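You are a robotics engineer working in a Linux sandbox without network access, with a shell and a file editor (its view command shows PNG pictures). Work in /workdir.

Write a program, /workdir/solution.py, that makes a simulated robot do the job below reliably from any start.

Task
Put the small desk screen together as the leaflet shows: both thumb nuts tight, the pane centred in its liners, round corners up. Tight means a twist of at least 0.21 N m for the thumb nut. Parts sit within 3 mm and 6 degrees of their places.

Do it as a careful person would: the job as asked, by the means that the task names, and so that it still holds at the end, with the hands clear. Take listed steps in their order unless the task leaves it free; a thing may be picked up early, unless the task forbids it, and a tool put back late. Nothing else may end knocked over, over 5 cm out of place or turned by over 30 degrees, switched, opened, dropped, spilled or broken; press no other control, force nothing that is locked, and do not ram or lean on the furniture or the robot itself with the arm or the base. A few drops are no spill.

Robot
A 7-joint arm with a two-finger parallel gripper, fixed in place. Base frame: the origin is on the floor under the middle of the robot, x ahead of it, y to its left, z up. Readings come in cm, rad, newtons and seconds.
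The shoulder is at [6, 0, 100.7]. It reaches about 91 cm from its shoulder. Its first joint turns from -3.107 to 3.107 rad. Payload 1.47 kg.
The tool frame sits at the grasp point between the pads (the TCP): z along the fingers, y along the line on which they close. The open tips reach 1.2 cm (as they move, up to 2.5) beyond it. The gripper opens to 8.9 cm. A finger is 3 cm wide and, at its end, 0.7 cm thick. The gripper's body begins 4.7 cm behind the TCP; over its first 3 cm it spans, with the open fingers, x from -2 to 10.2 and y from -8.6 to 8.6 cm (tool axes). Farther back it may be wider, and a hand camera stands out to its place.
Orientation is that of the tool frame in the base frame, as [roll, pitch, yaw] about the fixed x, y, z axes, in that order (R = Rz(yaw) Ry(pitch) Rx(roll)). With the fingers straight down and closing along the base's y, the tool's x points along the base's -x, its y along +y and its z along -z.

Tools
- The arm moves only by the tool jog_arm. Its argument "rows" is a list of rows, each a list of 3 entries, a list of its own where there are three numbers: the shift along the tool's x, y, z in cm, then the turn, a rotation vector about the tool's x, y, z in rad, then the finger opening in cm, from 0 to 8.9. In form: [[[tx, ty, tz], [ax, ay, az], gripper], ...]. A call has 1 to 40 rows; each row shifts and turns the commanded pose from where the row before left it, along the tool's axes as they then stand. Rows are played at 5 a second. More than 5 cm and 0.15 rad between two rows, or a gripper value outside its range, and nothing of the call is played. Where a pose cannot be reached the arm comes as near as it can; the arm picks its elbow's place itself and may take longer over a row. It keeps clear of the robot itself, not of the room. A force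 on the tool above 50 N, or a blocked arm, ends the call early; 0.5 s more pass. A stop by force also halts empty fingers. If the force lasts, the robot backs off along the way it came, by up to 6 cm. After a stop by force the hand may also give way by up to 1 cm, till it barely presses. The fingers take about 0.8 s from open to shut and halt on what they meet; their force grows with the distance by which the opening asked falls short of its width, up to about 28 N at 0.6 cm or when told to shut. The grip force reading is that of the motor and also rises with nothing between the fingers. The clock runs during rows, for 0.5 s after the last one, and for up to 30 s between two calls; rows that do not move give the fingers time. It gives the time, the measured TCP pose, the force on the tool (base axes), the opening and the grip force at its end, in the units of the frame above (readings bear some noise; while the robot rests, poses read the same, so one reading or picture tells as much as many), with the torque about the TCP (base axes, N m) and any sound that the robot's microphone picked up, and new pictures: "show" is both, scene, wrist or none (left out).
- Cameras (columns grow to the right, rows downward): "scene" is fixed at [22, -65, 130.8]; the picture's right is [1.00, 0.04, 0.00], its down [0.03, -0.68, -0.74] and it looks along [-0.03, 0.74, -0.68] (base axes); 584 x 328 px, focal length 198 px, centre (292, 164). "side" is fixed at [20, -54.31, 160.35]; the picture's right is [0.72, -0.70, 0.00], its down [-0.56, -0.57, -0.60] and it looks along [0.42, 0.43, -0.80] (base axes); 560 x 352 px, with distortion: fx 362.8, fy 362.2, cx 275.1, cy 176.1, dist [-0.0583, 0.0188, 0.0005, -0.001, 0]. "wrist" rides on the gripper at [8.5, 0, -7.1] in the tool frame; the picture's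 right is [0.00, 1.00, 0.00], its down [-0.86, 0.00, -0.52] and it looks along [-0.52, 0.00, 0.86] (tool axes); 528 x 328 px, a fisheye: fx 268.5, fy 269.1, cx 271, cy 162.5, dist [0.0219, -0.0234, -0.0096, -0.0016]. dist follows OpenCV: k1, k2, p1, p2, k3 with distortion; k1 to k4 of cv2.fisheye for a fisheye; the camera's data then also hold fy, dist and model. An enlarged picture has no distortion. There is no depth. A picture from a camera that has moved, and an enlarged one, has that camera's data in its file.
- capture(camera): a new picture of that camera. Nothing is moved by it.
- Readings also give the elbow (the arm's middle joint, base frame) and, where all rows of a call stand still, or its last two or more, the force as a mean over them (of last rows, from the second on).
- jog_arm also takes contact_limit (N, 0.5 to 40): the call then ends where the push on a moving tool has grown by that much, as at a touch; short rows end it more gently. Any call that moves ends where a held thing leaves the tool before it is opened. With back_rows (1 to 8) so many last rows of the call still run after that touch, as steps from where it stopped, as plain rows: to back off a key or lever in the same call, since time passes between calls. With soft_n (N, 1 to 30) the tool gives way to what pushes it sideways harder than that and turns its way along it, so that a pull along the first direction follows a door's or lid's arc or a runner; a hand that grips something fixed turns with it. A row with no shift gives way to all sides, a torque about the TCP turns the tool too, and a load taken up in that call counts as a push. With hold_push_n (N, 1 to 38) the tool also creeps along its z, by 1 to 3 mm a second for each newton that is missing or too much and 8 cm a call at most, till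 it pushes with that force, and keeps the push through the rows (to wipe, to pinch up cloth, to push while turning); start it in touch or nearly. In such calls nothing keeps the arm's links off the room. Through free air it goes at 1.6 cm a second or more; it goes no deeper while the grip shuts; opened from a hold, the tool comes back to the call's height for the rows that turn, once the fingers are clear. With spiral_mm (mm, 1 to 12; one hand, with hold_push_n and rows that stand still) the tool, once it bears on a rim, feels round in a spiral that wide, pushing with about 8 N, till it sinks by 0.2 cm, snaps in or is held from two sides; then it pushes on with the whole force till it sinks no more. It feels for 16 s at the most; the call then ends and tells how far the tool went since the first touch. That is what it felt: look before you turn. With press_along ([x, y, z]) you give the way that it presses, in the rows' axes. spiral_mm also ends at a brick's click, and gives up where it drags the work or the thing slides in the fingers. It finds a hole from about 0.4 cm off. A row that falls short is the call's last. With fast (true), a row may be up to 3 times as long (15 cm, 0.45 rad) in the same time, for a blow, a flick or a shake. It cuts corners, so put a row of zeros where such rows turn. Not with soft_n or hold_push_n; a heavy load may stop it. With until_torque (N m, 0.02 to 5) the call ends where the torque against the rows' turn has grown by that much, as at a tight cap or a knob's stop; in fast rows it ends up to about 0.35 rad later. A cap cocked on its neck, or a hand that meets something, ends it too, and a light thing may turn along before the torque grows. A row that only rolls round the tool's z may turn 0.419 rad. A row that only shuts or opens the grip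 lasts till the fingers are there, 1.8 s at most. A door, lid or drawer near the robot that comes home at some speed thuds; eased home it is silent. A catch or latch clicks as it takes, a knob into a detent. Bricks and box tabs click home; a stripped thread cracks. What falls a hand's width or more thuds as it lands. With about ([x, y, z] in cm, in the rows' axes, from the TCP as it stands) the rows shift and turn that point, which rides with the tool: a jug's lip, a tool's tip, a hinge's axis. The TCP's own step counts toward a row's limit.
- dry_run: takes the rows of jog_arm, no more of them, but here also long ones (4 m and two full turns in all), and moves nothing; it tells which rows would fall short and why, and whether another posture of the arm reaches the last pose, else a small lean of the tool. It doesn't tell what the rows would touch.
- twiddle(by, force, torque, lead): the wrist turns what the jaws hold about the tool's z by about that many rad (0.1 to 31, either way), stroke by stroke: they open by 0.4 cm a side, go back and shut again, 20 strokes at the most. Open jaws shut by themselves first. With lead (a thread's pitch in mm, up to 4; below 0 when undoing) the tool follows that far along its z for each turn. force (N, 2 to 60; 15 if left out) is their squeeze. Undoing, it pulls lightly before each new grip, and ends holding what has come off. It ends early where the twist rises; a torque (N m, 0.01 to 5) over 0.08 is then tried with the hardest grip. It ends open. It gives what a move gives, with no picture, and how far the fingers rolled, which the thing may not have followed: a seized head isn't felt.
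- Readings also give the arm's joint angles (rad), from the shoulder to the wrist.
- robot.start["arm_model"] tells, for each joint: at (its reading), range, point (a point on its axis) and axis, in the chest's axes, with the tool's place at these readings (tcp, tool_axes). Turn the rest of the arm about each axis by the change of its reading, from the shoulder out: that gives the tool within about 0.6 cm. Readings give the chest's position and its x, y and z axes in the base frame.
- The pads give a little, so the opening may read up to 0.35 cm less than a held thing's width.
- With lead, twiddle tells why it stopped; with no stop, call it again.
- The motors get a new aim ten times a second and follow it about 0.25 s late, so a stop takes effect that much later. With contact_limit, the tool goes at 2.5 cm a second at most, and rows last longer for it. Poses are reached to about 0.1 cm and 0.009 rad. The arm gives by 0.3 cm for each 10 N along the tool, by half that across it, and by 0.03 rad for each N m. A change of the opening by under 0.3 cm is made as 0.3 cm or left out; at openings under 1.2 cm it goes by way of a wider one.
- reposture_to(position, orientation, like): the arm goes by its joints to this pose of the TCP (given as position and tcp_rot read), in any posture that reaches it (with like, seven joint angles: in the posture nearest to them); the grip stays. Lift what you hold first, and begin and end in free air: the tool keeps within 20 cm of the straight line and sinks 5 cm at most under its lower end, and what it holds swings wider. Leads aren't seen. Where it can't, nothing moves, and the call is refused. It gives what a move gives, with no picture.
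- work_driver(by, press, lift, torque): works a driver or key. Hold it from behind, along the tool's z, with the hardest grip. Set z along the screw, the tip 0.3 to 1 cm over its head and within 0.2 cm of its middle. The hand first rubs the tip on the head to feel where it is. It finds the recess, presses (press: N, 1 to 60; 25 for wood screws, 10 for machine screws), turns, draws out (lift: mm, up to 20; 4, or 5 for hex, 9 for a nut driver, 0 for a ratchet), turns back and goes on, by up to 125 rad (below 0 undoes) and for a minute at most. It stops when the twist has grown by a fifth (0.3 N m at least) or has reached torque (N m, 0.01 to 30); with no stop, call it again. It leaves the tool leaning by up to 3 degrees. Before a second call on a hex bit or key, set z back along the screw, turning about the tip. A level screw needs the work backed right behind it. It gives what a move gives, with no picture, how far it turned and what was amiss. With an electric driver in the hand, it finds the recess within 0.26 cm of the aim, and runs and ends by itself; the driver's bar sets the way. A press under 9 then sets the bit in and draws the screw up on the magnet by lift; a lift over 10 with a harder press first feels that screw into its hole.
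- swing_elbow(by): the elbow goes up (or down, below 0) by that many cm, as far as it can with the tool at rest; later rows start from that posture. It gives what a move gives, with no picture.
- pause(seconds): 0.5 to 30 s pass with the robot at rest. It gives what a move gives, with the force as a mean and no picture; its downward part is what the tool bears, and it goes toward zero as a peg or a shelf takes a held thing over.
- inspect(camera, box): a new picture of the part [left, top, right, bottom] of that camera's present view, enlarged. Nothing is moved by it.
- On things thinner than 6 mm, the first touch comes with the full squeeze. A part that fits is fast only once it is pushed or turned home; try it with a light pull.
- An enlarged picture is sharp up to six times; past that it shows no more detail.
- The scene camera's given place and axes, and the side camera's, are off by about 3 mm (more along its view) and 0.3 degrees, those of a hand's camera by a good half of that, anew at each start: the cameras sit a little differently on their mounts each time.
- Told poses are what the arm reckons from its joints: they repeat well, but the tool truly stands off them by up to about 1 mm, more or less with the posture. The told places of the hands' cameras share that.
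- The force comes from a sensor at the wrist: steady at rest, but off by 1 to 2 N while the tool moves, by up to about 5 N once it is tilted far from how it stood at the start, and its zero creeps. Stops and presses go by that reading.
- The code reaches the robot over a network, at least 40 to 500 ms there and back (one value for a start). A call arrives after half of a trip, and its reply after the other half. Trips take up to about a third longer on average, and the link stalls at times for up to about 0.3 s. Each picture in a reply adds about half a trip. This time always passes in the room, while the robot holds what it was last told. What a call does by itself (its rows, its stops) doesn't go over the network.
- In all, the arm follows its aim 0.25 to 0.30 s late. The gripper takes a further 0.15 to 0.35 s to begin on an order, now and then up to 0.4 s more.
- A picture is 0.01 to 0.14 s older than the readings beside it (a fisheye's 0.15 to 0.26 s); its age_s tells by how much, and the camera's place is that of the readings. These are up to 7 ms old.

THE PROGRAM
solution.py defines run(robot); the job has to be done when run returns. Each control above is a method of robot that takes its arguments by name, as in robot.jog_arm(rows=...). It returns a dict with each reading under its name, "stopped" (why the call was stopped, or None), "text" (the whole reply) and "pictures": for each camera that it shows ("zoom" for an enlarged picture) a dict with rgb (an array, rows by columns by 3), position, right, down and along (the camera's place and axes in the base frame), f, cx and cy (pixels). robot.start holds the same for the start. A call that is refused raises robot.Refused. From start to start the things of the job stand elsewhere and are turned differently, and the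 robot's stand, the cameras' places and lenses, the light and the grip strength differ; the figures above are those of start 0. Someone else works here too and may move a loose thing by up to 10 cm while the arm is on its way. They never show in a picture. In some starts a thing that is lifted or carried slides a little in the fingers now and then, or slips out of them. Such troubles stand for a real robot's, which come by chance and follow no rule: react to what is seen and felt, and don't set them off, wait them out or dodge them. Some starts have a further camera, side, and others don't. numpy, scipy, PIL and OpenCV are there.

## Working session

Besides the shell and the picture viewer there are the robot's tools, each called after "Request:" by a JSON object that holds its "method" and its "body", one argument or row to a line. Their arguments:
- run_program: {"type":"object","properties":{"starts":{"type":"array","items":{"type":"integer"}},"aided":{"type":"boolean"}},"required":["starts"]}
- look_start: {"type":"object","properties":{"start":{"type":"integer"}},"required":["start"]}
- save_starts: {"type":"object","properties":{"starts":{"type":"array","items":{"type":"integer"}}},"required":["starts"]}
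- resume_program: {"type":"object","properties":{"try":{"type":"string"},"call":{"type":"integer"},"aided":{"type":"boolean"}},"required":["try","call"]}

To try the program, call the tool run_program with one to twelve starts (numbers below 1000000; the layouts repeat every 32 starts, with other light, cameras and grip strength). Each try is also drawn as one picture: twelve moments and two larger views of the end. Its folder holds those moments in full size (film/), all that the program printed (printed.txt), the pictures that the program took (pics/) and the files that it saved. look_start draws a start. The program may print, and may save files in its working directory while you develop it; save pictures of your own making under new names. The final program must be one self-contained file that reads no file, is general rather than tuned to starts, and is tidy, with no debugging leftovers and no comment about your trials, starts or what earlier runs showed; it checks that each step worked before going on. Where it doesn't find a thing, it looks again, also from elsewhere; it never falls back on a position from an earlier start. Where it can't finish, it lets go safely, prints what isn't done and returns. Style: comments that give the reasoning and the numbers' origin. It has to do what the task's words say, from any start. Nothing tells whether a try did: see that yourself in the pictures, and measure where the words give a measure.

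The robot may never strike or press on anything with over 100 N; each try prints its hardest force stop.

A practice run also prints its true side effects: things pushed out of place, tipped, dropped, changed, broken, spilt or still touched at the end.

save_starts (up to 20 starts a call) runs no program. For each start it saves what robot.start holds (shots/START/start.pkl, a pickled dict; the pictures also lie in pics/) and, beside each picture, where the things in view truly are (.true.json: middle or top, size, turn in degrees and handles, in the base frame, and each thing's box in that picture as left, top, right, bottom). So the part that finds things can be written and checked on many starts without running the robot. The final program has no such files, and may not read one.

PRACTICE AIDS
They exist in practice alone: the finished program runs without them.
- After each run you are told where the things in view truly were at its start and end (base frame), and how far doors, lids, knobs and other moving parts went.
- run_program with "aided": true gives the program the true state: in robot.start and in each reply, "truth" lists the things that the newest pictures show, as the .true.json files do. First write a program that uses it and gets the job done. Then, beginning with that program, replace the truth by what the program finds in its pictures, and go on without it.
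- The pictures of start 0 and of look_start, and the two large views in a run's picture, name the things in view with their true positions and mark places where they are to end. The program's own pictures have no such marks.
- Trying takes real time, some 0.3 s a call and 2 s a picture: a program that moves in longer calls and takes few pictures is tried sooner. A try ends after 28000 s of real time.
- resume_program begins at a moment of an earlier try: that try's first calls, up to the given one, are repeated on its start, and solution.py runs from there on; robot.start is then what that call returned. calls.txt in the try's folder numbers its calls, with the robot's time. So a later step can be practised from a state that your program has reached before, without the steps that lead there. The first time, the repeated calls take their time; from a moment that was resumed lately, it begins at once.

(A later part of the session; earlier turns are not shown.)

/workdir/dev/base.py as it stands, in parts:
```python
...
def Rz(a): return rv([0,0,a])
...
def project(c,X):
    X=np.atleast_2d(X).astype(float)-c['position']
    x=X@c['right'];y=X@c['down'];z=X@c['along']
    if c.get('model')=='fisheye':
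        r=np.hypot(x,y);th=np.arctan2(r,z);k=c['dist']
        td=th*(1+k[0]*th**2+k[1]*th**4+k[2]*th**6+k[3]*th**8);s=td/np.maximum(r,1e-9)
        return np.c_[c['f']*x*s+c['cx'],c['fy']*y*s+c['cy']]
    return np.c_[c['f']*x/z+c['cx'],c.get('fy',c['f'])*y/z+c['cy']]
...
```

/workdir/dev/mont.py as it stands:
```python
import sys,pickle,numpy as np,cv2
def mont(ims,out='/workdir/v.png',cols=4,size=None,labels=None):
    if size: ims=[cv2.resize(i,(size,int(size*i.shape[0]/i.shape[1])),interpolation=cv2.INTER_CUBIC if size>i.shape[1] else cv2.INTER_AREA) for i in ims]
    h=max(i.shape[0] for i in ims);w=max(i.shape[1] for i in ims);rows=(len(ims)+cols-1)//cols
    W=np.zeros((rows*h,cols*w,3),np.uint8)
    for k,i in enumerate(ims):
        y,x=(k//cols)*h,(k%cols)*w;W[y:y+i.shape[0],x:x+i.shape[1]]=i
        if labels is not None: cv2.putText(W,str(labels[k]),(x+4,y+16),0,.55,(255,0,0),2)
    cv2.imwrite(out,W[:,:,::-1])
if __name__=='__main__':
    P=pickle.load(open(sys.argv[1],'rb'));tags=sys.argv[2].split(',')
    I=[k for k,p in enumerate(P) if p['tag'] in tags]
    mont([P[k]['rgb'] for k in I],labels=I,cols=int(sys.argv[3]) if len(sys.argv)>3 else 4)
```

```bash
cd /workdir; cut -c1-260 runs/005_start0/printed.txt | head -70; python3 dev/mont.py runs/005_start0/P.pkl clamp,top
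```

```text
repost t=1.9 p=[51.98, 14.99, 99.97] r=[3.14, -0.002, -3.14] F=[0.0, -0.1, 0.0] T=[0.01, 0.0, 0.01] w=8.89 gf=0.0 q=[0.29, 0.03, 0.02, 1.91, 0.0, 1.2, -2.83] [] None
go0 err=[-0.07 -0.05 -0.15] [-0.002  0.004 -0.   ] t=3.7 p=[58.07, 13.05, 86.71] r=[-3.14, 0.604, -3.142] F=[-1.2, 1.0, 0.5] T=[-0.11, -0.12, -0.08] w=8.89 gf=0.0 q=[0.37, 0.17, -0.22, 2.35, -1.08, 0.07, -1.91] [] None
go1 err=[0.03 0.08 0.05] [-0.001  0.002  0.001] t=4.6 p=[57.97, 12.92, 86.51] r=[-3.14, 0.602, -3.14] F=[-1.4, 0.5, 0.1] T=[-0.06, -0.16, -0.04] w=8.89 gf=0.0 q=[0.37, 0.17, -0.22, 2.35, -1.09, 0.06, -1.91] [] None
go0 err=[-0.03 -0.02  0.06] [ 0.001 -0.005 -0.002] t=7.3 p=[65.19, 13.02, 88.46] r=[3.141, -0.005, 3.14] F=[0.2, 0.0, 0.0] T=[0.0, 0.04, 0.01] w=8.89 gf=0.1 q=[0.06, 0.55, 0.2, 1.54, -0.12, 1.07, -2.85] [] None
go1 err=[-0.02  0.02  0.  ] [-0.002  0.003 -0.002] t=8.1 p=[65.18, 12.98, 88.52] r=[-3.14, 0.003, 3.14] F=[0.0, -0.1, -0.2] T=[0.01, 0.01, 0.01] w=8.89 gf=0.2 q=[0.06, 0.54, 0.2, 1.56, -0.12, 1.06, -2.85] [] None
skip [67, 13, 78.5] 0 -0.3 64.93579906748454
go0 err=[ 0.05 -0.06 -0.03] [0.002 0.    0.   ] t=11.0 p=[57.95, 13.04, 93.03] r=[3.141, 0.003, 3.14] F=[0.2, 0.1, 0.1] T=[-0.01, 0.04, 0.0] w=8.89 gf=0.0 q=[0.03, 0.25, 0.24, 1.84, -0.07, 1.05, -2.84] [] None
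go0 err=[-0.04  0.02  0.03] [ 0.002 -0.002  0.002] t=14.1 p=[58.04, 17.44, 92.97] r=[3.14, 0.298, 2.344] F=[-0.8, 0.4, 0.4] T=[-0.04, -0.09, 0.01] w=8.89 gf=0.1 q=[0.26, 0.23, 0.17, 1.92, -0.4, 0.94, -1.69] [] None
go0 err=[ 0.01  0.09 -0.05] [ 0.002 -0.002  0.002] t=16.0 p=[62.66, 17.37, 88.91] r=[3.14, 0.298, 2.344] F=[-0.9, 0.5, 0.5] T=[-0.04, -0.11, 0.02] w=8.89 gf=0.1 q=[0.25, 0.41, 0.15, 1.78, -0.44, 0.89, -1.7] [] None
go1 err=[ 0.01 -0.04  0.01] [-0.005  0.005 -0.004] t=16.8 p=[62.66, 17.5, 88.85] r=[-3.138, 0.305, 2.337] F=[-0.9, 0.7, 0.4] T=[-0.09, -0.12, 0.01] w=8.89 gf=0.1 q=[0.26, 0.42, 0.14, 1.77, -0.44, 0.9, -1.68] [] None
skip [67, 13, 78.5] -1.5 0.6 63.51839296057214
go0 err=[-0.06  0.05  0.11] [0. 0. 0.] t=19.4 p=[58.06, 17.45, 92.89] r=[-3.138, 0.305, 2.337] F=[-0.8, 0.5, 0.6] T=[-0.05, -0.1, 0.02] w=8.89 gf=0.0 q=[0.26, 0.23, 0.17, 1.91, -0.41, 0.95, -1.68] [] None
go0 err=[ 0.08  0.02 -0.09] [-0.001  0.003  0.002] t=23.1 p=[57.92, 9.76, 93.09] r=[-3.142, -0.497, 1.644] F=[0.8, -0.3, -0.9] T=[0.1, 0.12, 0.07] w=8.89 gf=0.0 q=[-0.13, 0.25, 0.14, 1.88, 0.52, 1.1, -1.9] [] None
go0 err=[-0.05 -0.12 -0.04] [-0.002 -0.004 -0.002] t=24.3 p=[67.28, 9.9, 87.22] r=[-3.138, -0.504, 1.639] F=[0.9, -0.7, -0.3] T=[0.13, 0.1, 0.06] w=8.89 gf=0.0 q=[-0.11, 0.64, 0.14, 1.49, 0.48, 1.11, -1.87] [] None
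go1 err=[0.02 0.05 0.13] [ 0.001 -0.005 -0.004] t=25.2 p=[67.21, 9.73, 87.05] r=[-3.14, -0.505, 1.637] F=[1.0, -0.5, -0.8] T=[0.12, 0.13, 0.08] w=8.89 gf=0.0 q=[-0.11, 0.64, 0.14, 1.5, 0.48, 1.1, -1.87] [] None
go0 err=[ 0.    0.07 -0.08] [-0.002  0.009  0.01 ] t=28.0 p=[58.0, 9.66, 93.08] r=[3.14, -0.496, 1.648] F=[1.1, -0.4, -1.2] T=[0.14, 0.16, 0.09] w=8.89 gf=0.0 q=[-0.15, 0.26, 0.16, 1.88, 0.52, 1.1, -1.9] [] None
go0 err=[ 0.04 -0.01  0.02] [ 0.001 -0.004 -0.001] t=31.1 p=[57.96, 12.88, 92.98] r=[-3.142, -0.504, 0.04] F=[-0.7, 0.4, 0.0] T=[-0.05, -0.09, -0.03] w=8.89 gf=0.0 q=[0.06, 0.01, 0.19, 2.34, -0.34, 0.31, 0.5] [] None
go0 err=[-0.02 -0.03  0.08] [-0.002  0.002 -0.002] t=32.5 p=[63.79, 12.9, 87.1] r=[-3.138, -0.498, 0.039] F=[-1.0, 0.4, 0.2] T=[-0.05, -0.12, -0.03] w=8.89 gf=0.0 q=[0.08, 0.3, 0.12, 2.15, -0.48, 0.22, 0.6] [] None
go1 err=[-0.01  0.05 -0.05] [-0.003  0.002 -0.001] t=33.4 p=[63.78, 12.82, 87.23] r=[-3.138, -0.498, 0.04] F=[-1.0, 0.4, 0.1] T=[-0.04, -0.12, -0.03] w=8.89 gf=0.1 q=[0.08, 0.3, 0.13, 2.15, -0.48, 0.22, 0.59] [] None
go0 err=[ 0.06 -0.07  0.03] [-0.002  0.     0.   ] t=35.7 p=[68.78, 13.15, 88.49] r=[-3.14, 0.0, 0.042] F=[0.4, -0.1, -0.2] T=[0.02, 0.05, 0.01] w=8.89 gf=0.1 q=[0.01, 0.68, 0.27, 1.34, -0.18, 1.15, 0.26] [] None
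go1 err=[-0.07  0.08 -0.02] [-0.002 -0.002  0.   ] t=36.6 p=[68.91, 13.0, 88.54] r=[-3.14, -0.002, 0.042] F=[0.1, -0.3, 0.0] T=[0.05, 0.02, 0.01] w=8.89 gf=0.0 q=[0.01, 0.68, 0.27, 1.33, -0.19, 1.15, 0.26] [] None
go0 err=[ 0.02 -0.1   0.04] [ 0.009 -0.002 -0.   ] t=38.7 p=[57.98, 13.1, 92.96] r=[3.134, -0.004, 0.042] F=[0.2, -0.1, -0.4] T=[0.04, 0.05, 0.02] w=8.89 gf=0.0 q=[-0.04, 0.26, 0.32, 1.84, -0.1, 1.06, 0.28] [] None
go0 err=[-0.04  0.01 -0.05] [ 0.001  0.003 -0.003] t=40.8 p=[58.04, 11.62, 93.05] r=[3.141, 0.003, -0.845] F=[0.0, -0.3, 0.2] T=[0.05, 0.01, 0.01] w=8.89 gf=0.0 q=[0.03, 0.25, 0.21, 1.84, -0.05, 1.06, 1.1] [] None
go0 err=[ 0.02 -0.    0.02] [-0.001  0.003  0.001] t=42.8 p=[68.21, 11.63, 88.5] r=[-3.141, 0.003, -0.841] F=[0.3, 0.0, 0.0] T=[0.0, 0.04, 0.01] w=8.89 gf=0.0 q=[0.06, 0.64, 0.17, 1.39, -0.11, 1.12, 1.09] [] None
go1 err=[ 0.02 -0.01  0.01] [0.002 0.003 0.001] t=44.5 p=[68.21, 11.64, 88.51] r=[3.14, 0.003, -0.841] F=[0.3, 0.2, -0.2] T=[-0.02, 0.05, 0.01] w=8.89 gf=0.1 q=[0.06, 0.64, 0.17, 1.39, -0.11, 1.12, 1.09] [] None
go0 err=[-0.05 -0.02 -0.04] [-0.002  0.    -0.   ] t=47.3 p=[58.05, 11.66, 93.04] r=[-3.141, 0.003, -0.841] F=[0.5, 0.2, -0.1] T=[-0.02, 0.06, 0.0] w=8.89 gf=0.1 q=[0.04, 0.25, 0.19, 1.84, -0.05, 1.06, 1.1] [] None
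go0 err=[0.06 0.01 0.03] [ 0.001 -0.007 -0.   ] t=51.0 p=[57.94, 3.26, 92.97] r=[3.14, 0.693, -1.642] F=[1.2, -0.2, -1.0] T=[0.12, 0.13, 0.12] w=8.89 gf=0.1 q=[-0.3, 0.27, 0.1, 1.92, 0.73, 1.18, 1.08] [] None
go0 err=[ 0.01  0.09 -0.07] [-0.001  0.002 -0.   ] t=53.0 p=[66.3, 3.18, 85.69] r=[3.142, 0.702, -1.642] F=[1.3, -0.2, -1.2] T=[0.14, 0.13, 0.13] w=8.89 gf=0.1 q=[-0.26, 0.63, 0.11, 1.59, 0.72, 1.12, 1.09] [] None
go1 err=[ 0.04 -0.05  0.  ] [-0.001  0.002 -0.   ] t=54.7 p=[66.27, 3.32, 85.62] r=[3.142, 0.702, -1.642] F=[1.0, -0.3, -1.1] T=[0.15, 0.1, 0.1] w=8.89 gf=0.0 q=[-0.26, 0.63, 0.11, 1.59, 0.72, 1.12, 1.09] [] None
go0 err=[0.03 0.01 0.08] [-0.001 -0.    -0.   ] t=56.9 p=[57.97, 3.31, 92.92] r=[-3.14, 0.702, -1.642] F=[1.2, -0.1, -1.2] T=[0.13, 0.14, 0.14] w=8.89 gf=0.3 q=[-0.29, 0.27, 0.1, 1.92, 0.74, 1.18, 1.07] [] None
go0 err=[-0.17  0.12 -0.12] [-0.002  0.002 -0.004] t=59.1 p=[58.17, 15.22, 93.12] r=[-3.138, -0.398, -1.646] F=[0.0, -0.2, 1.0] T=[0.03, -0.02, 0.01] w=8.89 gf=0.2 q=[0.34, 0.42, 0.1, 1.6, -0.4, 1.35, 2.22] [] None
go0 err=[ 0.13 -0.16  0.09] [-0.003 -0.001  0.001] t=61.2 p=[67.04, 15.5, 87.37] r=[-3.139, -0.401, -1.64] F=[-0.4, 1.2, 0.3] T=[-0.14, -0.05, 0.03] w=8.89 gf=0.1 q=[0.34, 0.79, 0.06, 1.17, -0.41, 1.38, 2.15] [] None
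go1 err=[-0.01 -0.07  0.05] [ 0.007 -0.001  0.004] t=62.8 p=[67.18, 15.41, 87.41] r=[3.133, -0.401, -1.637] F=[-0.1, 1.2, 0.5] T=[-0.13, -0.02, 0.03] w=8.89 gf=0.2 q=[0.34, 0.81, 0.06, 1.14, -0.41, 1.4, 2.14] [] None
go0 err=[ 0.07  0.08 -0.02] [-0.001  0.    -0.   ] t=65.4 p=[57.93, -0.08, 95.02] r=[3.134, -0.401, -1.637] F=[0.0, 0.8, 0.7] T=[-0.07, 0.0, 0.01] w=8.89 gf=0.1 q=[0.12, 0.25, 0.04, 1.8, -0.43, 1.23, 1.97] [] None
go0 err=[-0.03  0.    0.04] [-0.004  0.     0.001] t=67.0 p=[58.03, -15.0, 94.96] r=[-3.138, 0.0, -1.641] F=[0.1, 0.2, -0.1] T=[-0.03, 0.04, 0.01] w=8.89 gf=0.0 q=[-0.22, 0.25, -0.07, 1.78, 0.02, 1.11, 1.35] [] None
go0 err=[-0.02 -0.05  0.05] [ 0.004 -0.     0.001] t=68.5 p=[62.86, -14.32, 86.47] r=[3.138, 0.0, -1.641] F=[0.6, 0.3, -0.1] T=[-0.03, 0.09, 0.01] w=8.89 gf=0.0 q=[-0.2, 0.49, -0.06, 1.68, 0.03, 0.98, 1.37] [] None
go1 err=[-0.02  0.07 -0.08] [ 0.002 -0.     0.001] t=69.3 p=[62.86, -14.44, 86.6] r=[3.14, 0.0, -1.641] F=[0.5, 0.1, -0.3] T=[0.0, 0.07, 0.01] w=8.89 gf=0.1 q=[-0.2, 0.49, -0.06, 1.68, 0.03, 0.98, 1.37] [] None
go0 err=[ 0.01 -0.06  0.01] [-0.005  0.     0.   ] t=71.1 p=[57.99, -14.38, 92.99] r=[-3.138, 0.0, -1.641] F=[0.5, 0.3, 0.2] T=[-0.04, 0.09, 0.01] w=8.89 gf=0.0 q=[-0.2, 0.26, -0.08, 1.82, 0.02, 1.06, 1.36] [] None
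go0 err=[ 0.09  0.03 -0.03] [-0.001 -0.001 -0.005] t=74.2 p=[57.91, -15.74, 93.03] r=[3.14, 0.499, -2.747] F=[-0.6, 0.2, -0.4] T=[0.0, -0.09, -0.02] w=8.89 gf=0.1 q=[-0.26, 0.09, -0.12, 2.17, 0.65, 0.61, 1.88] [] None
go0 err=[-0.02  0.04  0.11] [0.002 0.001 0.004] t=75.5 p=[55.49, -15.75, 85.31] r=[-3.141, 0.501, -2.737] F=[-0.9, 0.1, 0.0] T=[-0.01, -0.11, -0.02] w=8.89 gf=0.1 q=[-0.29, 0.18, -0.08, 2.28, 0.89, 0.46, 1.6] [] None
go1 err=[-0.01 -0.09 -0.03] [-0.003  0.001 -0.002] t=76.4 p=[55.48, -15.62, 85.45] r=[-3.14, 0.501, -2.744] F=[-0.6, 0.3, -0.2] T=[-0.02, -0.08, -0.03] w=8.89 gf=0.1 q=[-0.28, 0.17, -0.08, 2.29, 0.89, 0.46, 1.62] [] None
go0 err=[0.04 0.07 0.06] [ 0.    -0.002 -0.   ] t=78.3 p=[61.24, -13.32, 86.46] r=[-3.142, -0.002, -2.742] F=[0.0, -0.2, -0.2] T=[0.04, 0.0, 0.01] w=8.89 gf=0.0 q=[-0.06, 0.44, -0.21, 1.77, 0.1, 0.94, 2.44] [] None
go1 err=[-0.07 -0.06 -0.07] [-0.     0.002 -0.   ] t=79.4 p=[61.35, -13.19, 86.59] r=[3.142, 0.002, -2.742] F=[0.3, 0.3, -0.2] T=[-0.03, 0.04, 0.01] w=8.89 gf=0.1 q=[-0.06, 0.44, -0.2, 1.77, 0.11, 0.95, 2.44] [] None
skip [ 71.426 -30.663  76.5  ] 1.5 0 66.17792909545604
go0 err=[-0.19 -0.13 -0.  ] [-0.    -0.006  0.006] t=82.5 p=[64.11, -33.71, 85.42] r=[-3.138, 0.494, -2.735] F=[-0.8, 0.3, -0.2] T=[-0.02, -0.11, -0.03] w=8.89 gf=0.1 q=[-0.6, 0.65, -0.04, 1.56, 0.66, 0.77, 1.67] [] None
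go1 err=[0.07 0.2  0.05] [-0.     0.006 -0.003] t=84.2 p=[63.85, -34.04, 85.37] r=[3.14, 0.506, -2.745] F=[-0.4, -0.2, 0.1] T=[0.02, -0.06, 0.01] w=8.89 gf=0.1 q=[-0.61, 0.64, -0.04, 1.57, 0.67, 0.77, 1.66] [] None
skip [ 71.426 -30.663  76.5  ] 0.4 0 64.30420045064987
go0 err=[-0.03  0.09 -0.08] [ 0.002  0.    -0.006] t=86.7 p=[55.03, -25.09, 102.08] r=[3.14, 0.0, 3.136] F=[0.6, -0.5, 0.1] T=[0.08, 0.09, 0.01] w=8.89 gf=0.1 q=[-0.21, 0.26, -0.31, 1.57, 0.08, 1.32, 2.62] [] None
go0 err=[-0.19 -0.02 -0.02] [ 0.004 -0.003  0.008] t=88.8 p=[45.52, -48.48, 105.69] r=[3.14, 0.297, -3.133] F=[-0.2, -0.3, 0.4] T=[0.05, -0.03, 0.02] w=8.89 gf=0.1 q=[-0.65, 0.41, -0.43, 1.34, 0.44, 1.3, 2.0] [] None
go1 err=[ 0.1  -0.01 -0.03] [ 0.001  0.005 -0.003] t=89.7 p=[45.23, -48.49, 105.7] r=[3.14, 0.305, 3.138] F=[-0.5, 0.2, 0.3] T=[-0.02, -0.05, 0.01] w=8.89 gf=0.1 q=[-0.65, 0.4, -0.44, 1.36, 0.45, 1.28, 2.0] [] None
skip
go0 err=[0.03 0.04 0.15] [-0.007 -0.    -0.002] t=92.7 p=[49.97, -20.04, 104.85] r=[-3.135, 0.0, 3.14] F=[0.4, 0.1, 0.1] T=[0.0, 0.05, 0.01] w=8.89 gf=0.1 q=[-0.17, 0.01, -0.26, 1.8, -0.0, 1.33, 2.72] [] None
go0 err=[ 0.   -0.01 -0.08] [0.002 0.003 0.004] t=98.0 p=[45.0, 0.01, 105.08] r=[3.14, 0.003, 0.002] F=[0.2, 0.1, 0.2] T=[0.0, 0.03, 0.01] w=8.89 gf=0.0 q=[0.2, -0.3, -0.17, 2.1, -0.05, 1.34, 0.05] [] None
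grip t=99.2 p=[45.02, 0.0, 105.07] r=[3.142, 0.003, 0.0] F=[0.4, -0.1, 0.3] T=[0.02, 0.05, 0.01] w=8.89 gf=0.1 q=[0.2, -0.3, -0.17, 2.1, -0.05, 1.34, 0.05] ['mean force: [0.25, -0.1, 0.17]'] None
grip t=101.5 p=[45.02, 0.0, 105.08] r=[3.142, 0.003, 0.0] F=[0.2, -0.1, 0.1] T=[0.02, 0.03, 0.01] w=5.98 gf=0.1 q=[0.2, -0.3, -0.17, 2.1, -0.05, 1.34, 0.05] ['mean force: [0.27, -0.08, 0.15]'] None
grip t=103.6 p=[45.02, 0.0, 105.08] r=[3.142, 0.003, 0.0] F=[0.3, 0.0, 0.2] T=[0.01, 0.03, 0.01] w=3.39 gf=0.0 q=[0.2, -0.3, -0.17, 2.1, -0.05, 1.34, 0.05] ['mean force: [0.31, -0.1, 0.14]'] None
grip t=105.4 p=[45.02, 0.0, 105.08] r=[3.142, 0.003, 0.0] F=[0.3, 0.1, 0.2] T=[-0.02, 0.04, 0.01] w=1.99 gf=0.0 q=[0.2, -0.3, -0.17, 2.1, -0.05, 1.34, 0.05] ['mean force: [0.36, -0.09, 0.17]'] None
grip t=107.5 p=[45.02, 0.0, 105.08] r=[3.142, 0.003, 0.0] F=[0.2, 0.2, 0.0] T=[-0.02, 0.02, 0.01] w=0.0 gf=22.5 q=[0.2, -0.3, -0.17, 2.1, -0.05, 1.34, 0.05] ['mean force: [0.4, -0.01, 0.13]'] None
```

View /workdir/v.png

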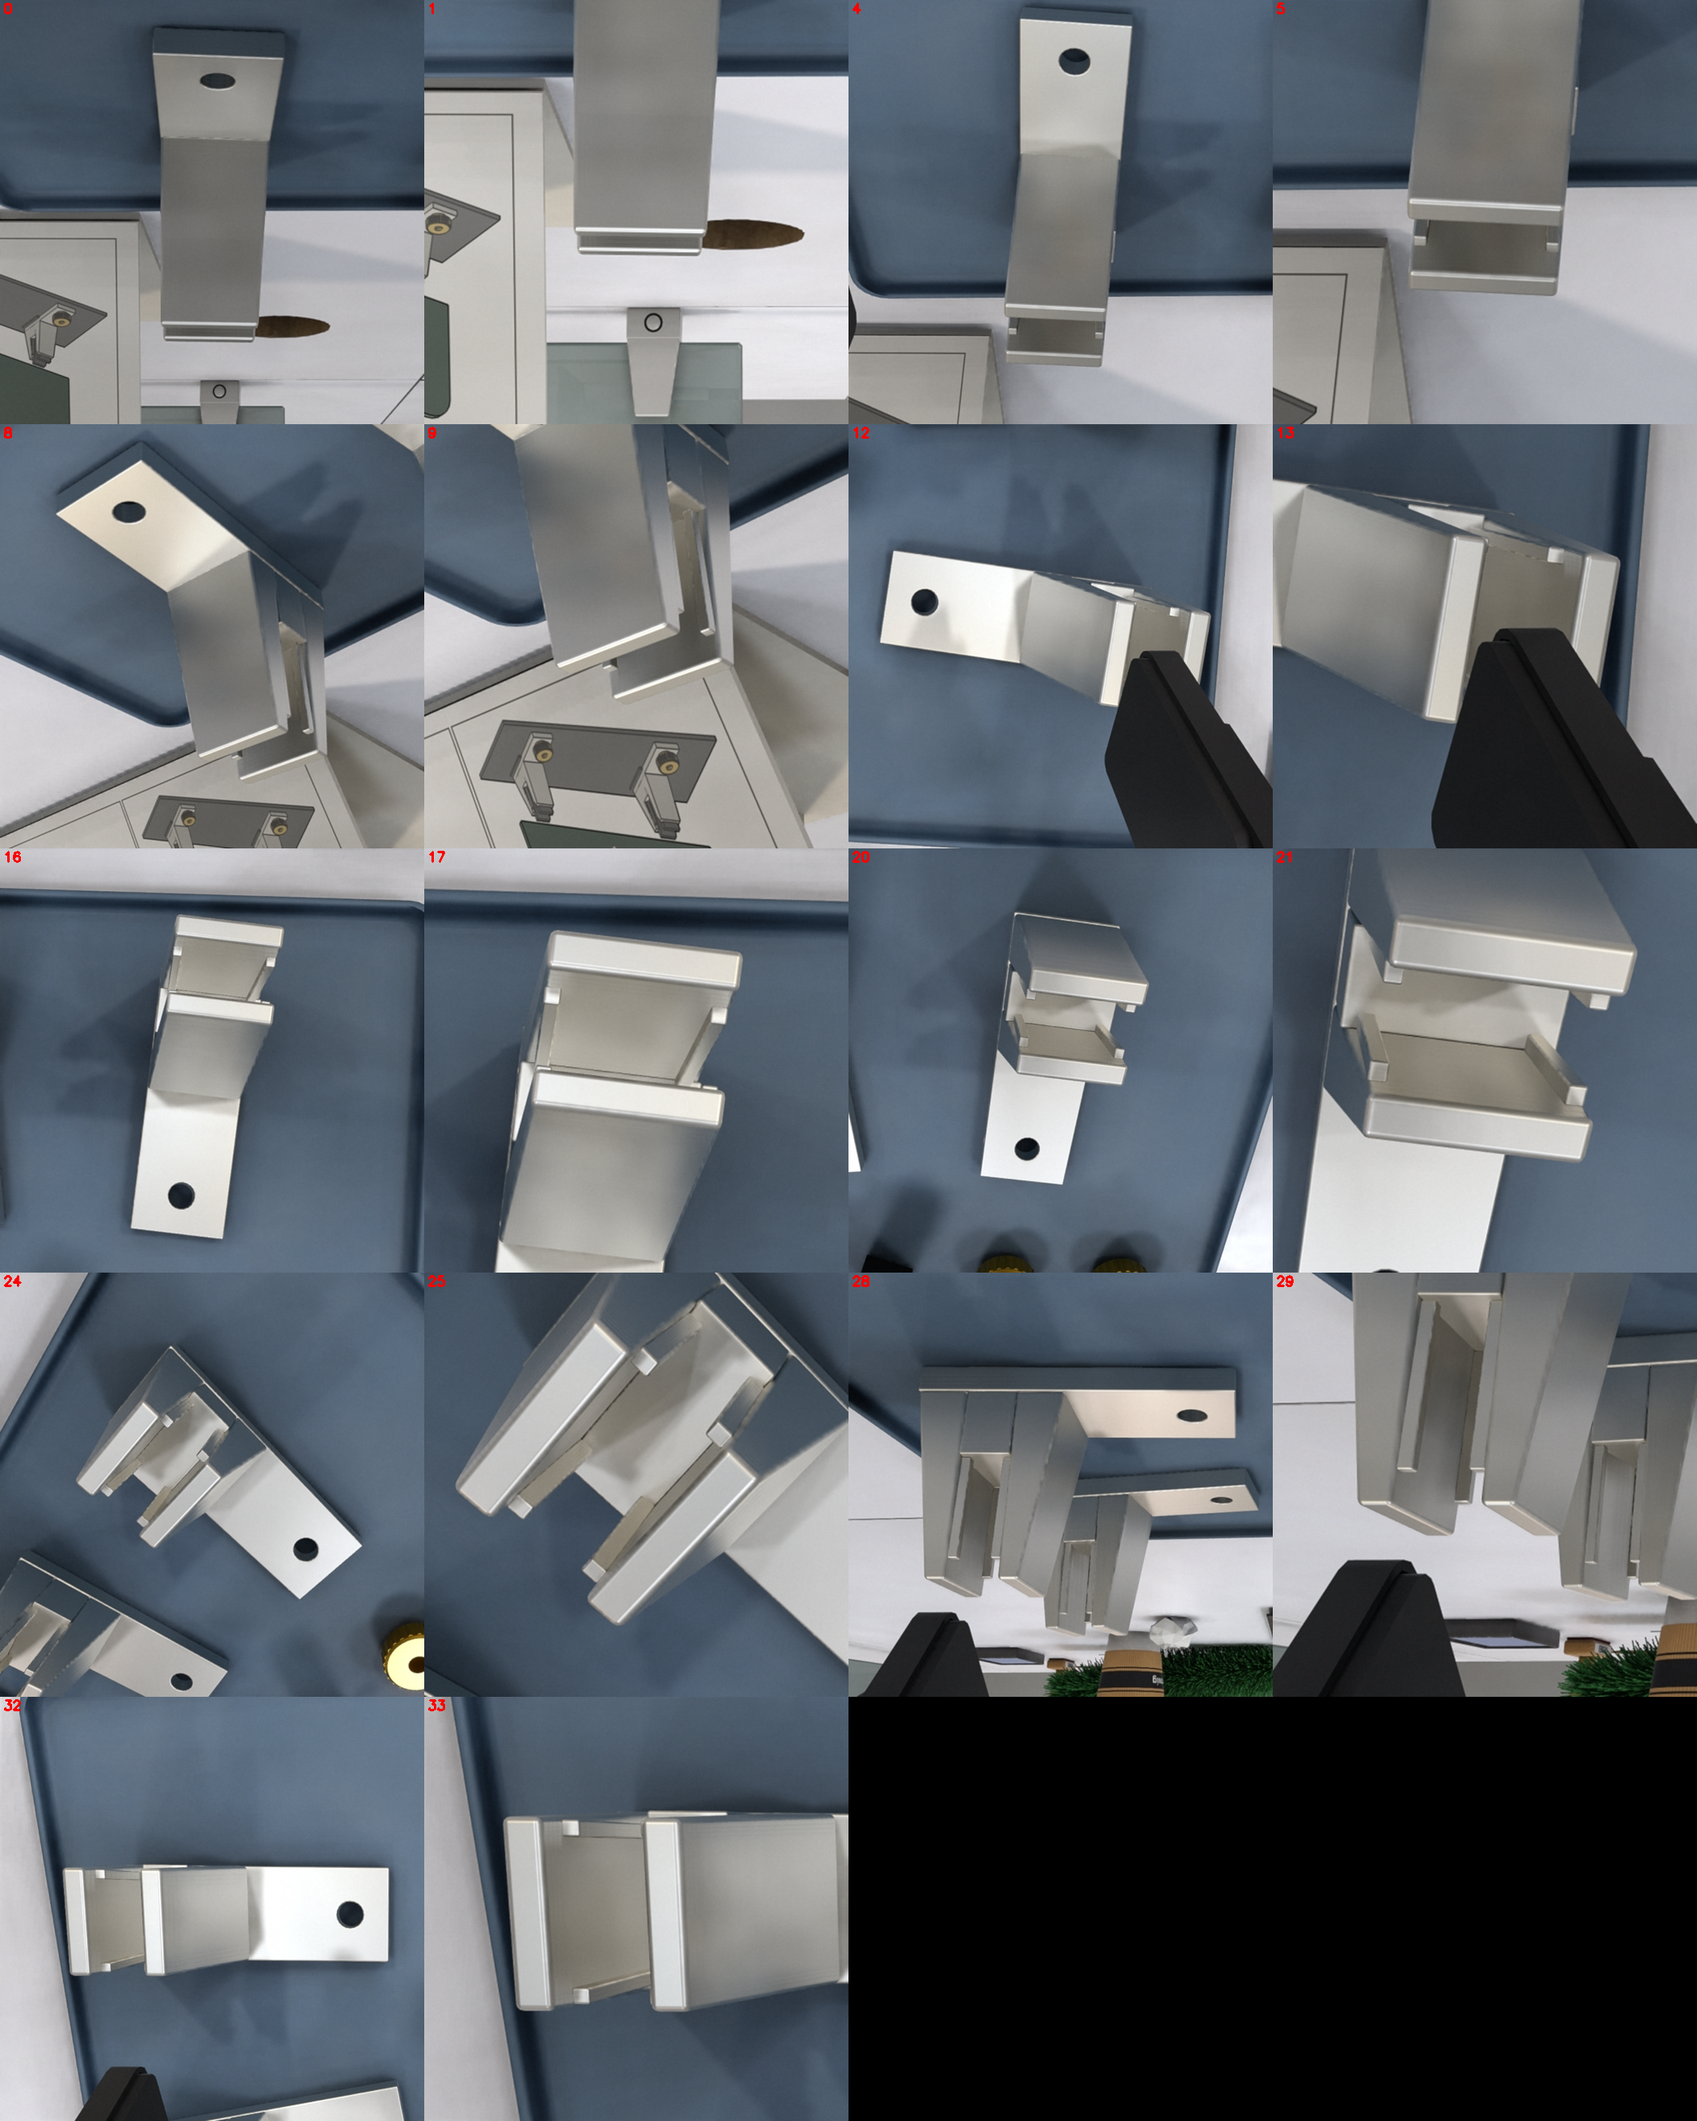

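```bash
cd /workdir; python3 - <<'E'
import sys,pickle,numpy as np;sys.path.insert(0,'dev')
from mont import mont
P=pickle.load(open('runs/005_start0/P.pkl','rb'))
print([(i,p['tag']) for i,p in enumerate(P)][34:])
I=[2,6,10,14,18,22,26,30,34,3,7,31]
g=lambda a:(255*(a/255.)**.55).astype(np.uint8)
mont([g(P[i]['rgb']) for i in I],labels=I,cols=4,size=420)
I=list(range(36,48))
mont([P[i]['rgb'] for i in I],labels=I,cols=4,size=420,out='v2.png')
E
```

```text
[(34, 'liner'), (35, 'nut'), (36, 'plate'), (37, 'stud'), (38, 'plate'), (39, 'stud'), (40, 'plate'), (41, 'stud'), (42, 'plate'), (43, 'stud'), (44, 'pane'), (45, 'paneA'), (46, 'paneB'), (47, 'stand'), (48, 'fing'), (49, 'fing'), (50, 'fing'), (51, 'fing'), (52, 'fing')]
```

View /workdir/v.png

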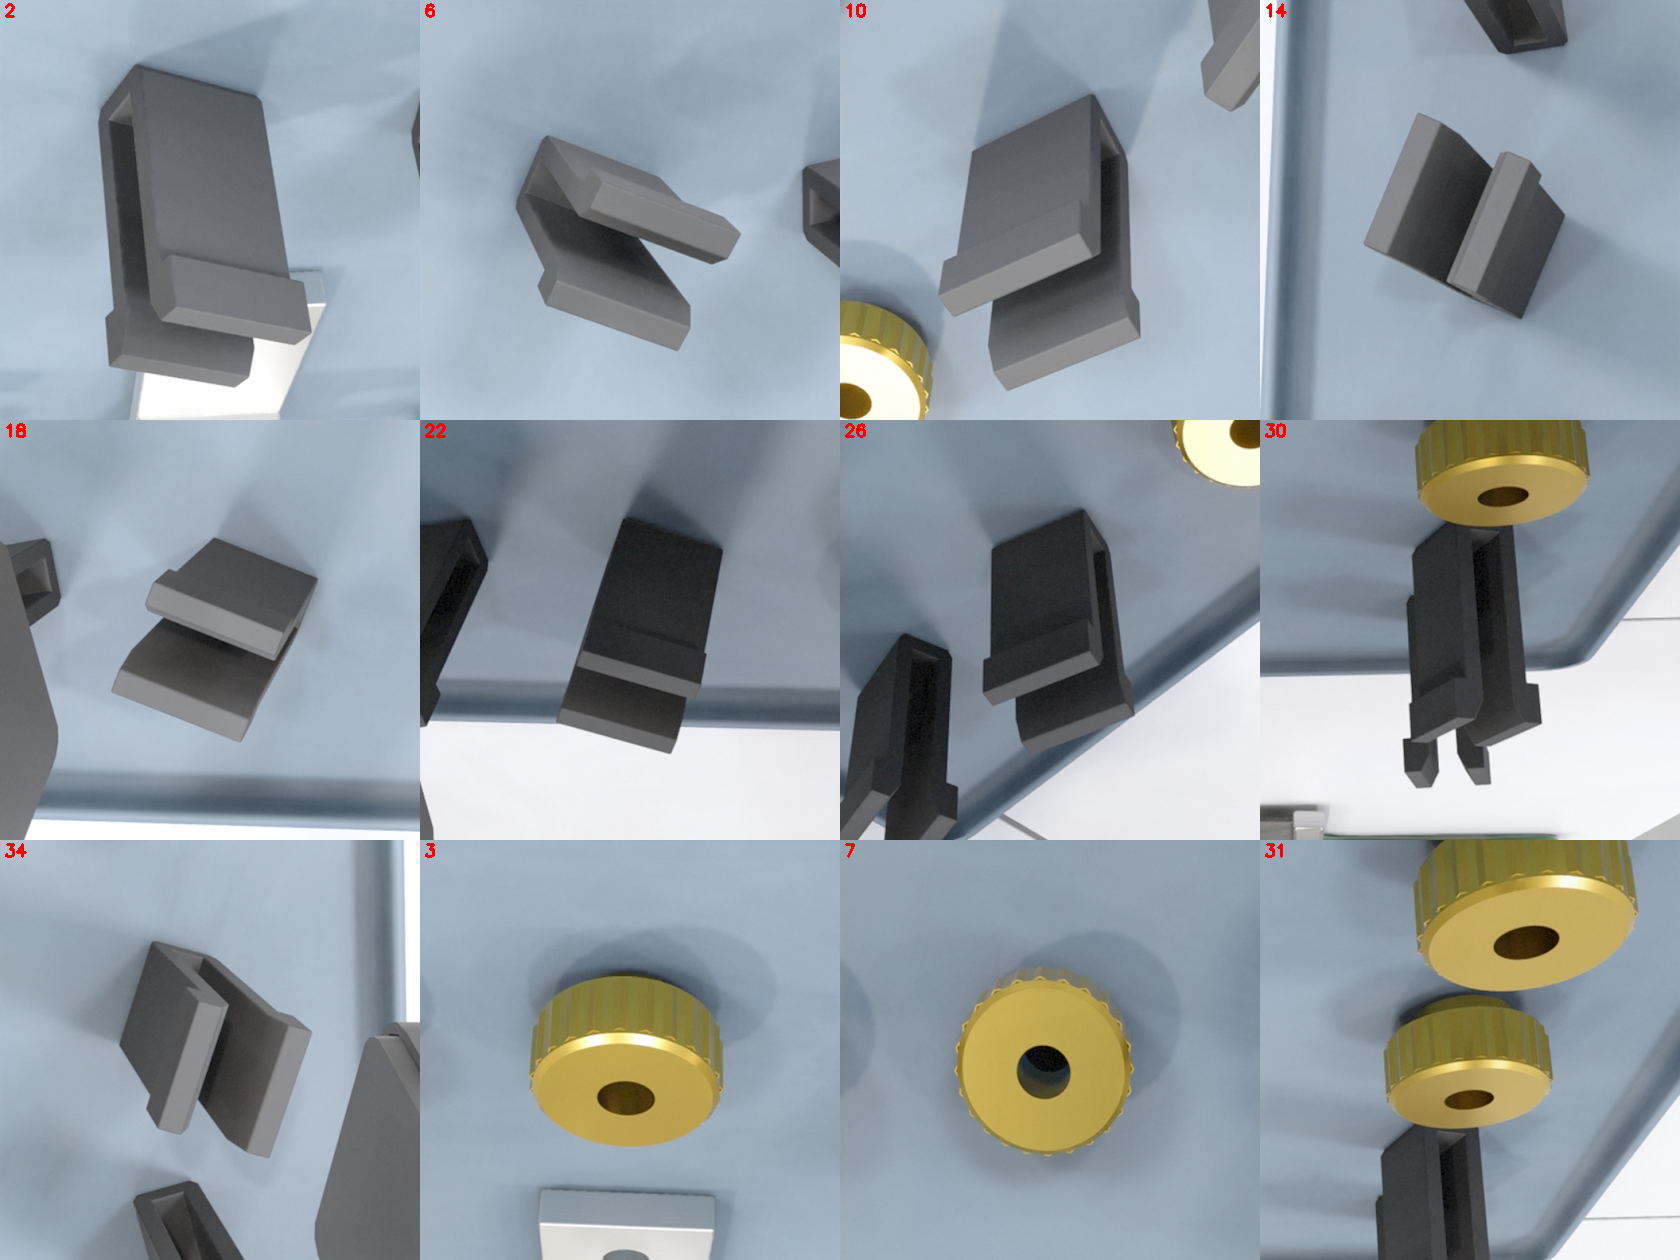

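View /workdir/v2.png

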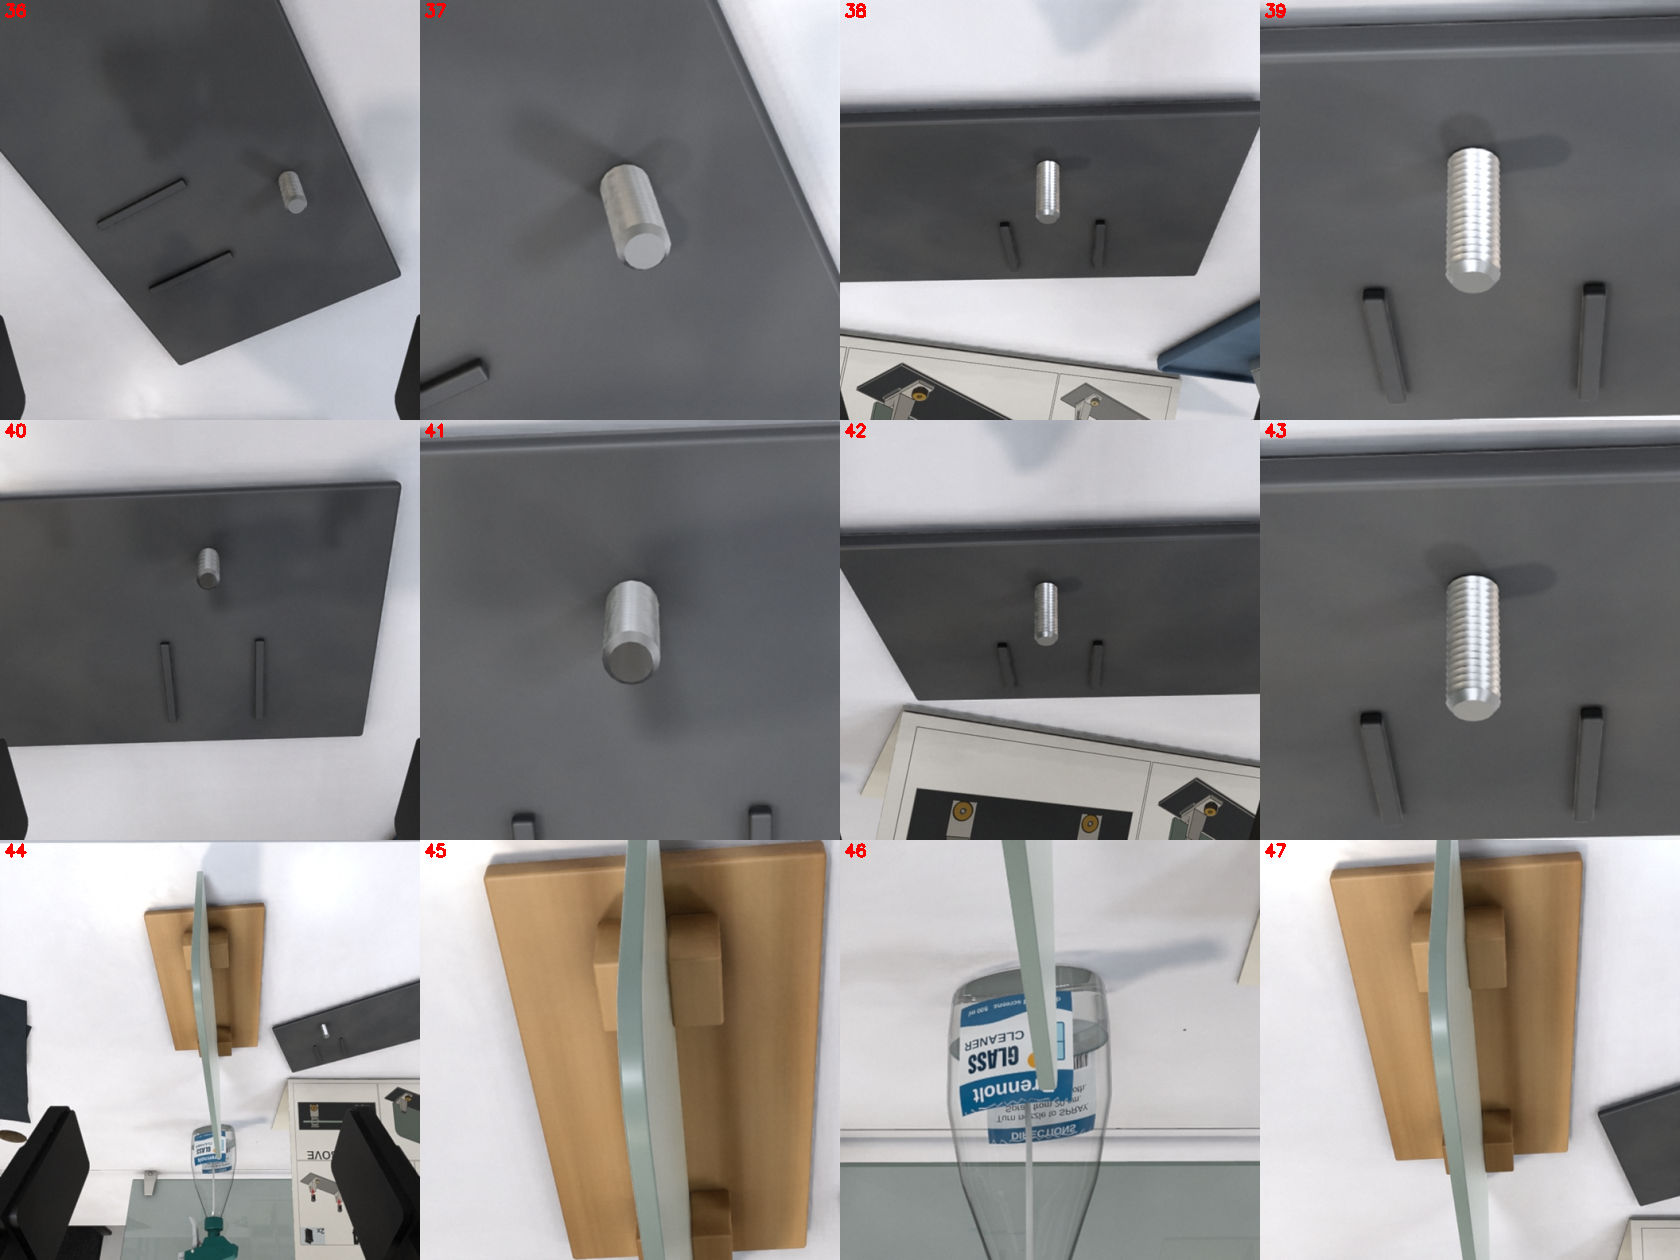

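```bash
cd /workdir; cat > dev/fit0.py <<'E'
# parametric shape fitting (development only)
import numpy as np,cv2,pickle,sys
from scipy.spatial import ConvexHull
from scipy.optimize import least_squares
from scipy.ndimage import map_coordinates
from base import *
from mont import mont
def topo(V):
    h=ConvexHull(V);E=[]
    for f,s in enumerate(h.simplices):
        for k in range(3):
            g=h.neighbors[f,k]
            if g>f:
                c=h.equations[f,:3]@h.equations[g,:3]
                if c<.9995: E.append((*np.delete(s,k),f,g,c))
    return h.equations,E
def samples(solids,rings,cam,ds):
    T=[topo(V) for V in solids];out=[];off=0
    for V,(eq,E) in zip(solids,T):
        for i,j,f,g,c in E:
            s1=eq[f,:3]@cam+eq[f,3]>0;s2=eq[g,:3]@cam+eq[g,3]>0
            if (s1!=s2) or (s1 and c<.8):
                n=max(1,int(np.linalg.norm(V[i]-V[j])/ds))
                out+=[(off+i,off+j,(k+.5)/n) for k in range(n)]
        off+=len(V)
    for V in rings:
        out+=[(off+i,off+(i+1)%len(V),.5) for i in range(len(V))];off+=len(V)
    out=np.array(out);A=np.vstack(list(solids)+list(rings));i,j,t=out[:,0].astype(int),out[:,1].astype(int),out[:,2:]
    X=A[i]*(1-t)+A[j]*t;ok=np.ones(len(X),bool)
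    for eq,_ in T:
        a=X@eq[:,:3].T+eq[:,3]+.02;b=(cam-X)@eq[:,:3].T
        with np.errstate(all='ignore'): s=-a/b
        lo=np.where(b<0,s,0).max(1).clip(0);hi=np.where(b>0,s,1).min(1);ok&=~(lo<hi)
    return i[ok],j[ok],t[ok]
def search(img,uv,n,rng):
    s=np.arange(-rng-1,rng+1.01,.5);q=uv[:,None]+s[None,:,None]*n[:,None]
    pr=cv2.remap(img,q[...,0].astype('f4'),q[...,1].astype('f4'),cv2.INTER_LINEAR,borderMode=cv2.BORDER_REPLICATE)
    g=np.linalg.norm(pr[:,2:]-pr[:,:-2],axis=2);s=s[1:-1]
    pk=(g[:,1:-1]>=g[:,:-2])&(g[:,1:-1]>g[:,2:]);sc=g[:,1:-1]*pk*np.exp(-.5*(s[1:-1]/rng*1.2)**2);k=sc.argmax(1)+1;r=np.arange(len(k))
    a,b,c=g[r,k-1],g[r,k],g[r,k+1];d=s[k]+.25*(a-c)/np.minimum(a-2*b+c,-1e-6)
    return d.clip(-rng,rng),sc.max(1)
def shapefit(model,par,free,views,pos,yaw,ds=.15,rngs=(25,18,12,8,6,4,3,3),out='/workdir/v.png',size=528,cols=3,zfix=True,gam=.6):
    par=dict(par);nv=len(views)
    imgs=[cv2.GaussianBlur((v['rgb']/255.).astype('f4')**gam*255,(0,0),1.) for v in views]
    x=np.r_[[par[k] for k in free],pos,yaw,np.zeros(3*nv),np.zeros(3)];nf=len(free);x0=x.copy()
    def world(x,k,A): return A@Rz(x[nf+3]).T+x[nf:nf+3]+x[nf+4+3*k:nf+7+3*k]+views[k]['tcp'][1]@x[-3:]
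    def mk(x): return model(**{**par,**dict(zip(free,x))})
    for it,rng in enumerate(rngs):
        S,Rg=mk(x);A=np.vstack(S+Rg);D=[]
        for k,v in enumerate(views):
            cam=(v['position']-world(x,k,np.zeros(3)))@Rz(x[nf+3])
            i,j,t=samples(S,Rg,cam,ds);X=A[i]*(1-t)+A[j]*t
            uv=project(v,world(x,k,X));tg=project(v,world(x,k,X+.01*(A[j]-A[i])))-uv;n=np.c_[-tg[:,1],tg[:,0]];n/=np.linalg.norm(n,axis=1)[:,None]+1e-9
            d,s=search(imgs[k],uv,n,rng);ok=(s>2.5)&(uv>3).all(1)&(uv[:,0]<v['rgb'].shape[1]-3)&(uv[:,1]<v['rgb'].shape[0]-3)
            D.append((i[ok],j[ok],t[ok],(uv+d[:,None]*n)[ok],n[ok],np.minimum(s[ok]/12,1)**.5,uv))
        def res(x):
            S,Rg=mk(x);A=np.vstack(S+Rg)
            r=[((project(views[k],world(x,k,A[i]*(1-t)+A[j]*t))-q)*n).sum(1)*w for k,(i,j,t,q,n,w,_) in enumerate(D)]
            r=np.concatenate(r);c=rng/5;r=np.sign(r)*c*np.sqrt(np.log1p((r/c)**2))
            return np.r_[r,x[nf+4:-3]/.05*(1 if it>1 else .3),x[-3:]/.1,(x[:nf]-x0[:nf])*(3 if it>1 else 300),(x[nf+2]-pos[2])*(100 if zfix else 0)]
        x=least_squares(res,x,max_nfev=8).x
    print({k:round(float(a),3) for k,a in zip(free,x)},'\npos',x[nf:nf+3],np.degrees(x[nf+3]),'mount',x[-3:],'\nview offs',x[nf+4:-3].reshape(-1,3).round(2).tolist())
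    ims=[]
    for k,v in enumerate(views):
        im=(255*(v['rgb']/255.)**gam).astype(np.uint8).copy()
        for u in D[k][-1]:
            if abs(u).max()<2000: cv2.circle(im,(int(u[0]*16),int(u[1]*16)),14,(255,0,0),-1,cv2.LINE_AA,4)
        ims.append(im)
    mont(ims,out,cols=cols,size=size)
    return x
def box(x0,x1,y0,y1,z0,z1): return np.array([[x,y,z] for x in(x0,x1) for y in(y0,y1) for z in(z0,z1)],float)
def ring(r,z,n=24,c=(0,0)): a=np.arange(n)*2*np.pi/n;return np.c_[c[0]+r*np.cos(a),c[1]+r*np.sin(a),np.full(n,z)]
E
cat > t.py <<'E'
import sys;sys.path.insert(0,'dev')
from fit0 import *
P=pickle.load(open('runs/005_start0/P.pkl','rb'))
def clamp(w,a,t,yc,g,b,tt,wt,H,hf,r,wb,rx0,rx1,ry,rz,wf):
    S=[box(-w,w,-a,yc+b,0,t),box(-wf,wf,yc-g,yc+g,t,hf)]
    for s in(-1,1):
        S.append(np.array([[sx*ww,yc+s*yy,z] for sx in(-1,1) for ww,yy,z in[(wb,g,t),(wb,b,t),(wt,g,H),(wt,tt,H)]]))
        for sx in(-1,1): S.append(box(sx*rx0,sx*rx1,yc+s*ry,yc+s*g,hf,rz))
    return S,[ring(r,t)]
par=dict(w=1.7,a=1.4,t=.7,yc=5.8,g=.75,b=2.2,tt=1.3,wt=1.4,H=6.4,hf=2.6,r=.45,wb=1.7,rx0=1.15,rx1=1.35,ry=.5,rz=5.8,wf=1.6)
V=[P[i] for i in (4,8,16,20,24,28,32,21,25)]
shapefit(clamp,par,list(par),V,[71.9-3.3*np.cos(.087),11.1+3.3*.087,75.4],np.radians(-95),size=500)
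E
time python3 t.py
```

```text
{'w': 1.687, 'a': 1.387, 't': 0.758, 'yc': 5.826, 'g': 0.732, 'b': 2.173, 'tt': 1.272, 'wt': 1.383, 'H': 6.371, 'hf': 2.755, 'r': 0.485, 'wb': 1.629, 'rx0': 1.173, 'rx1': 1.391, 'ry': 0.47, 'rz': 5.778, 'wf': 1.639} 
pos [68.543 11.152 75.4  ] -94.31905121680074 mount [ 0.044 -0.033  0.021] 
view offs [[-0.01, -0.03, -0.01], [0.02, 0.02, 0.04], [-0.03, 0.03, -0.02], [0.02, 0.0, -0.02], [0.01, -0.02, 0.03], [-0.04, 0.05, -0.03], [0.04, -0.01, -0.02], [-0.0, -0.01, -0.04], [0.01, -0.03, 0.07]]
real	0m5.832s
user	0m9.313s
sys	0m0.383s
```

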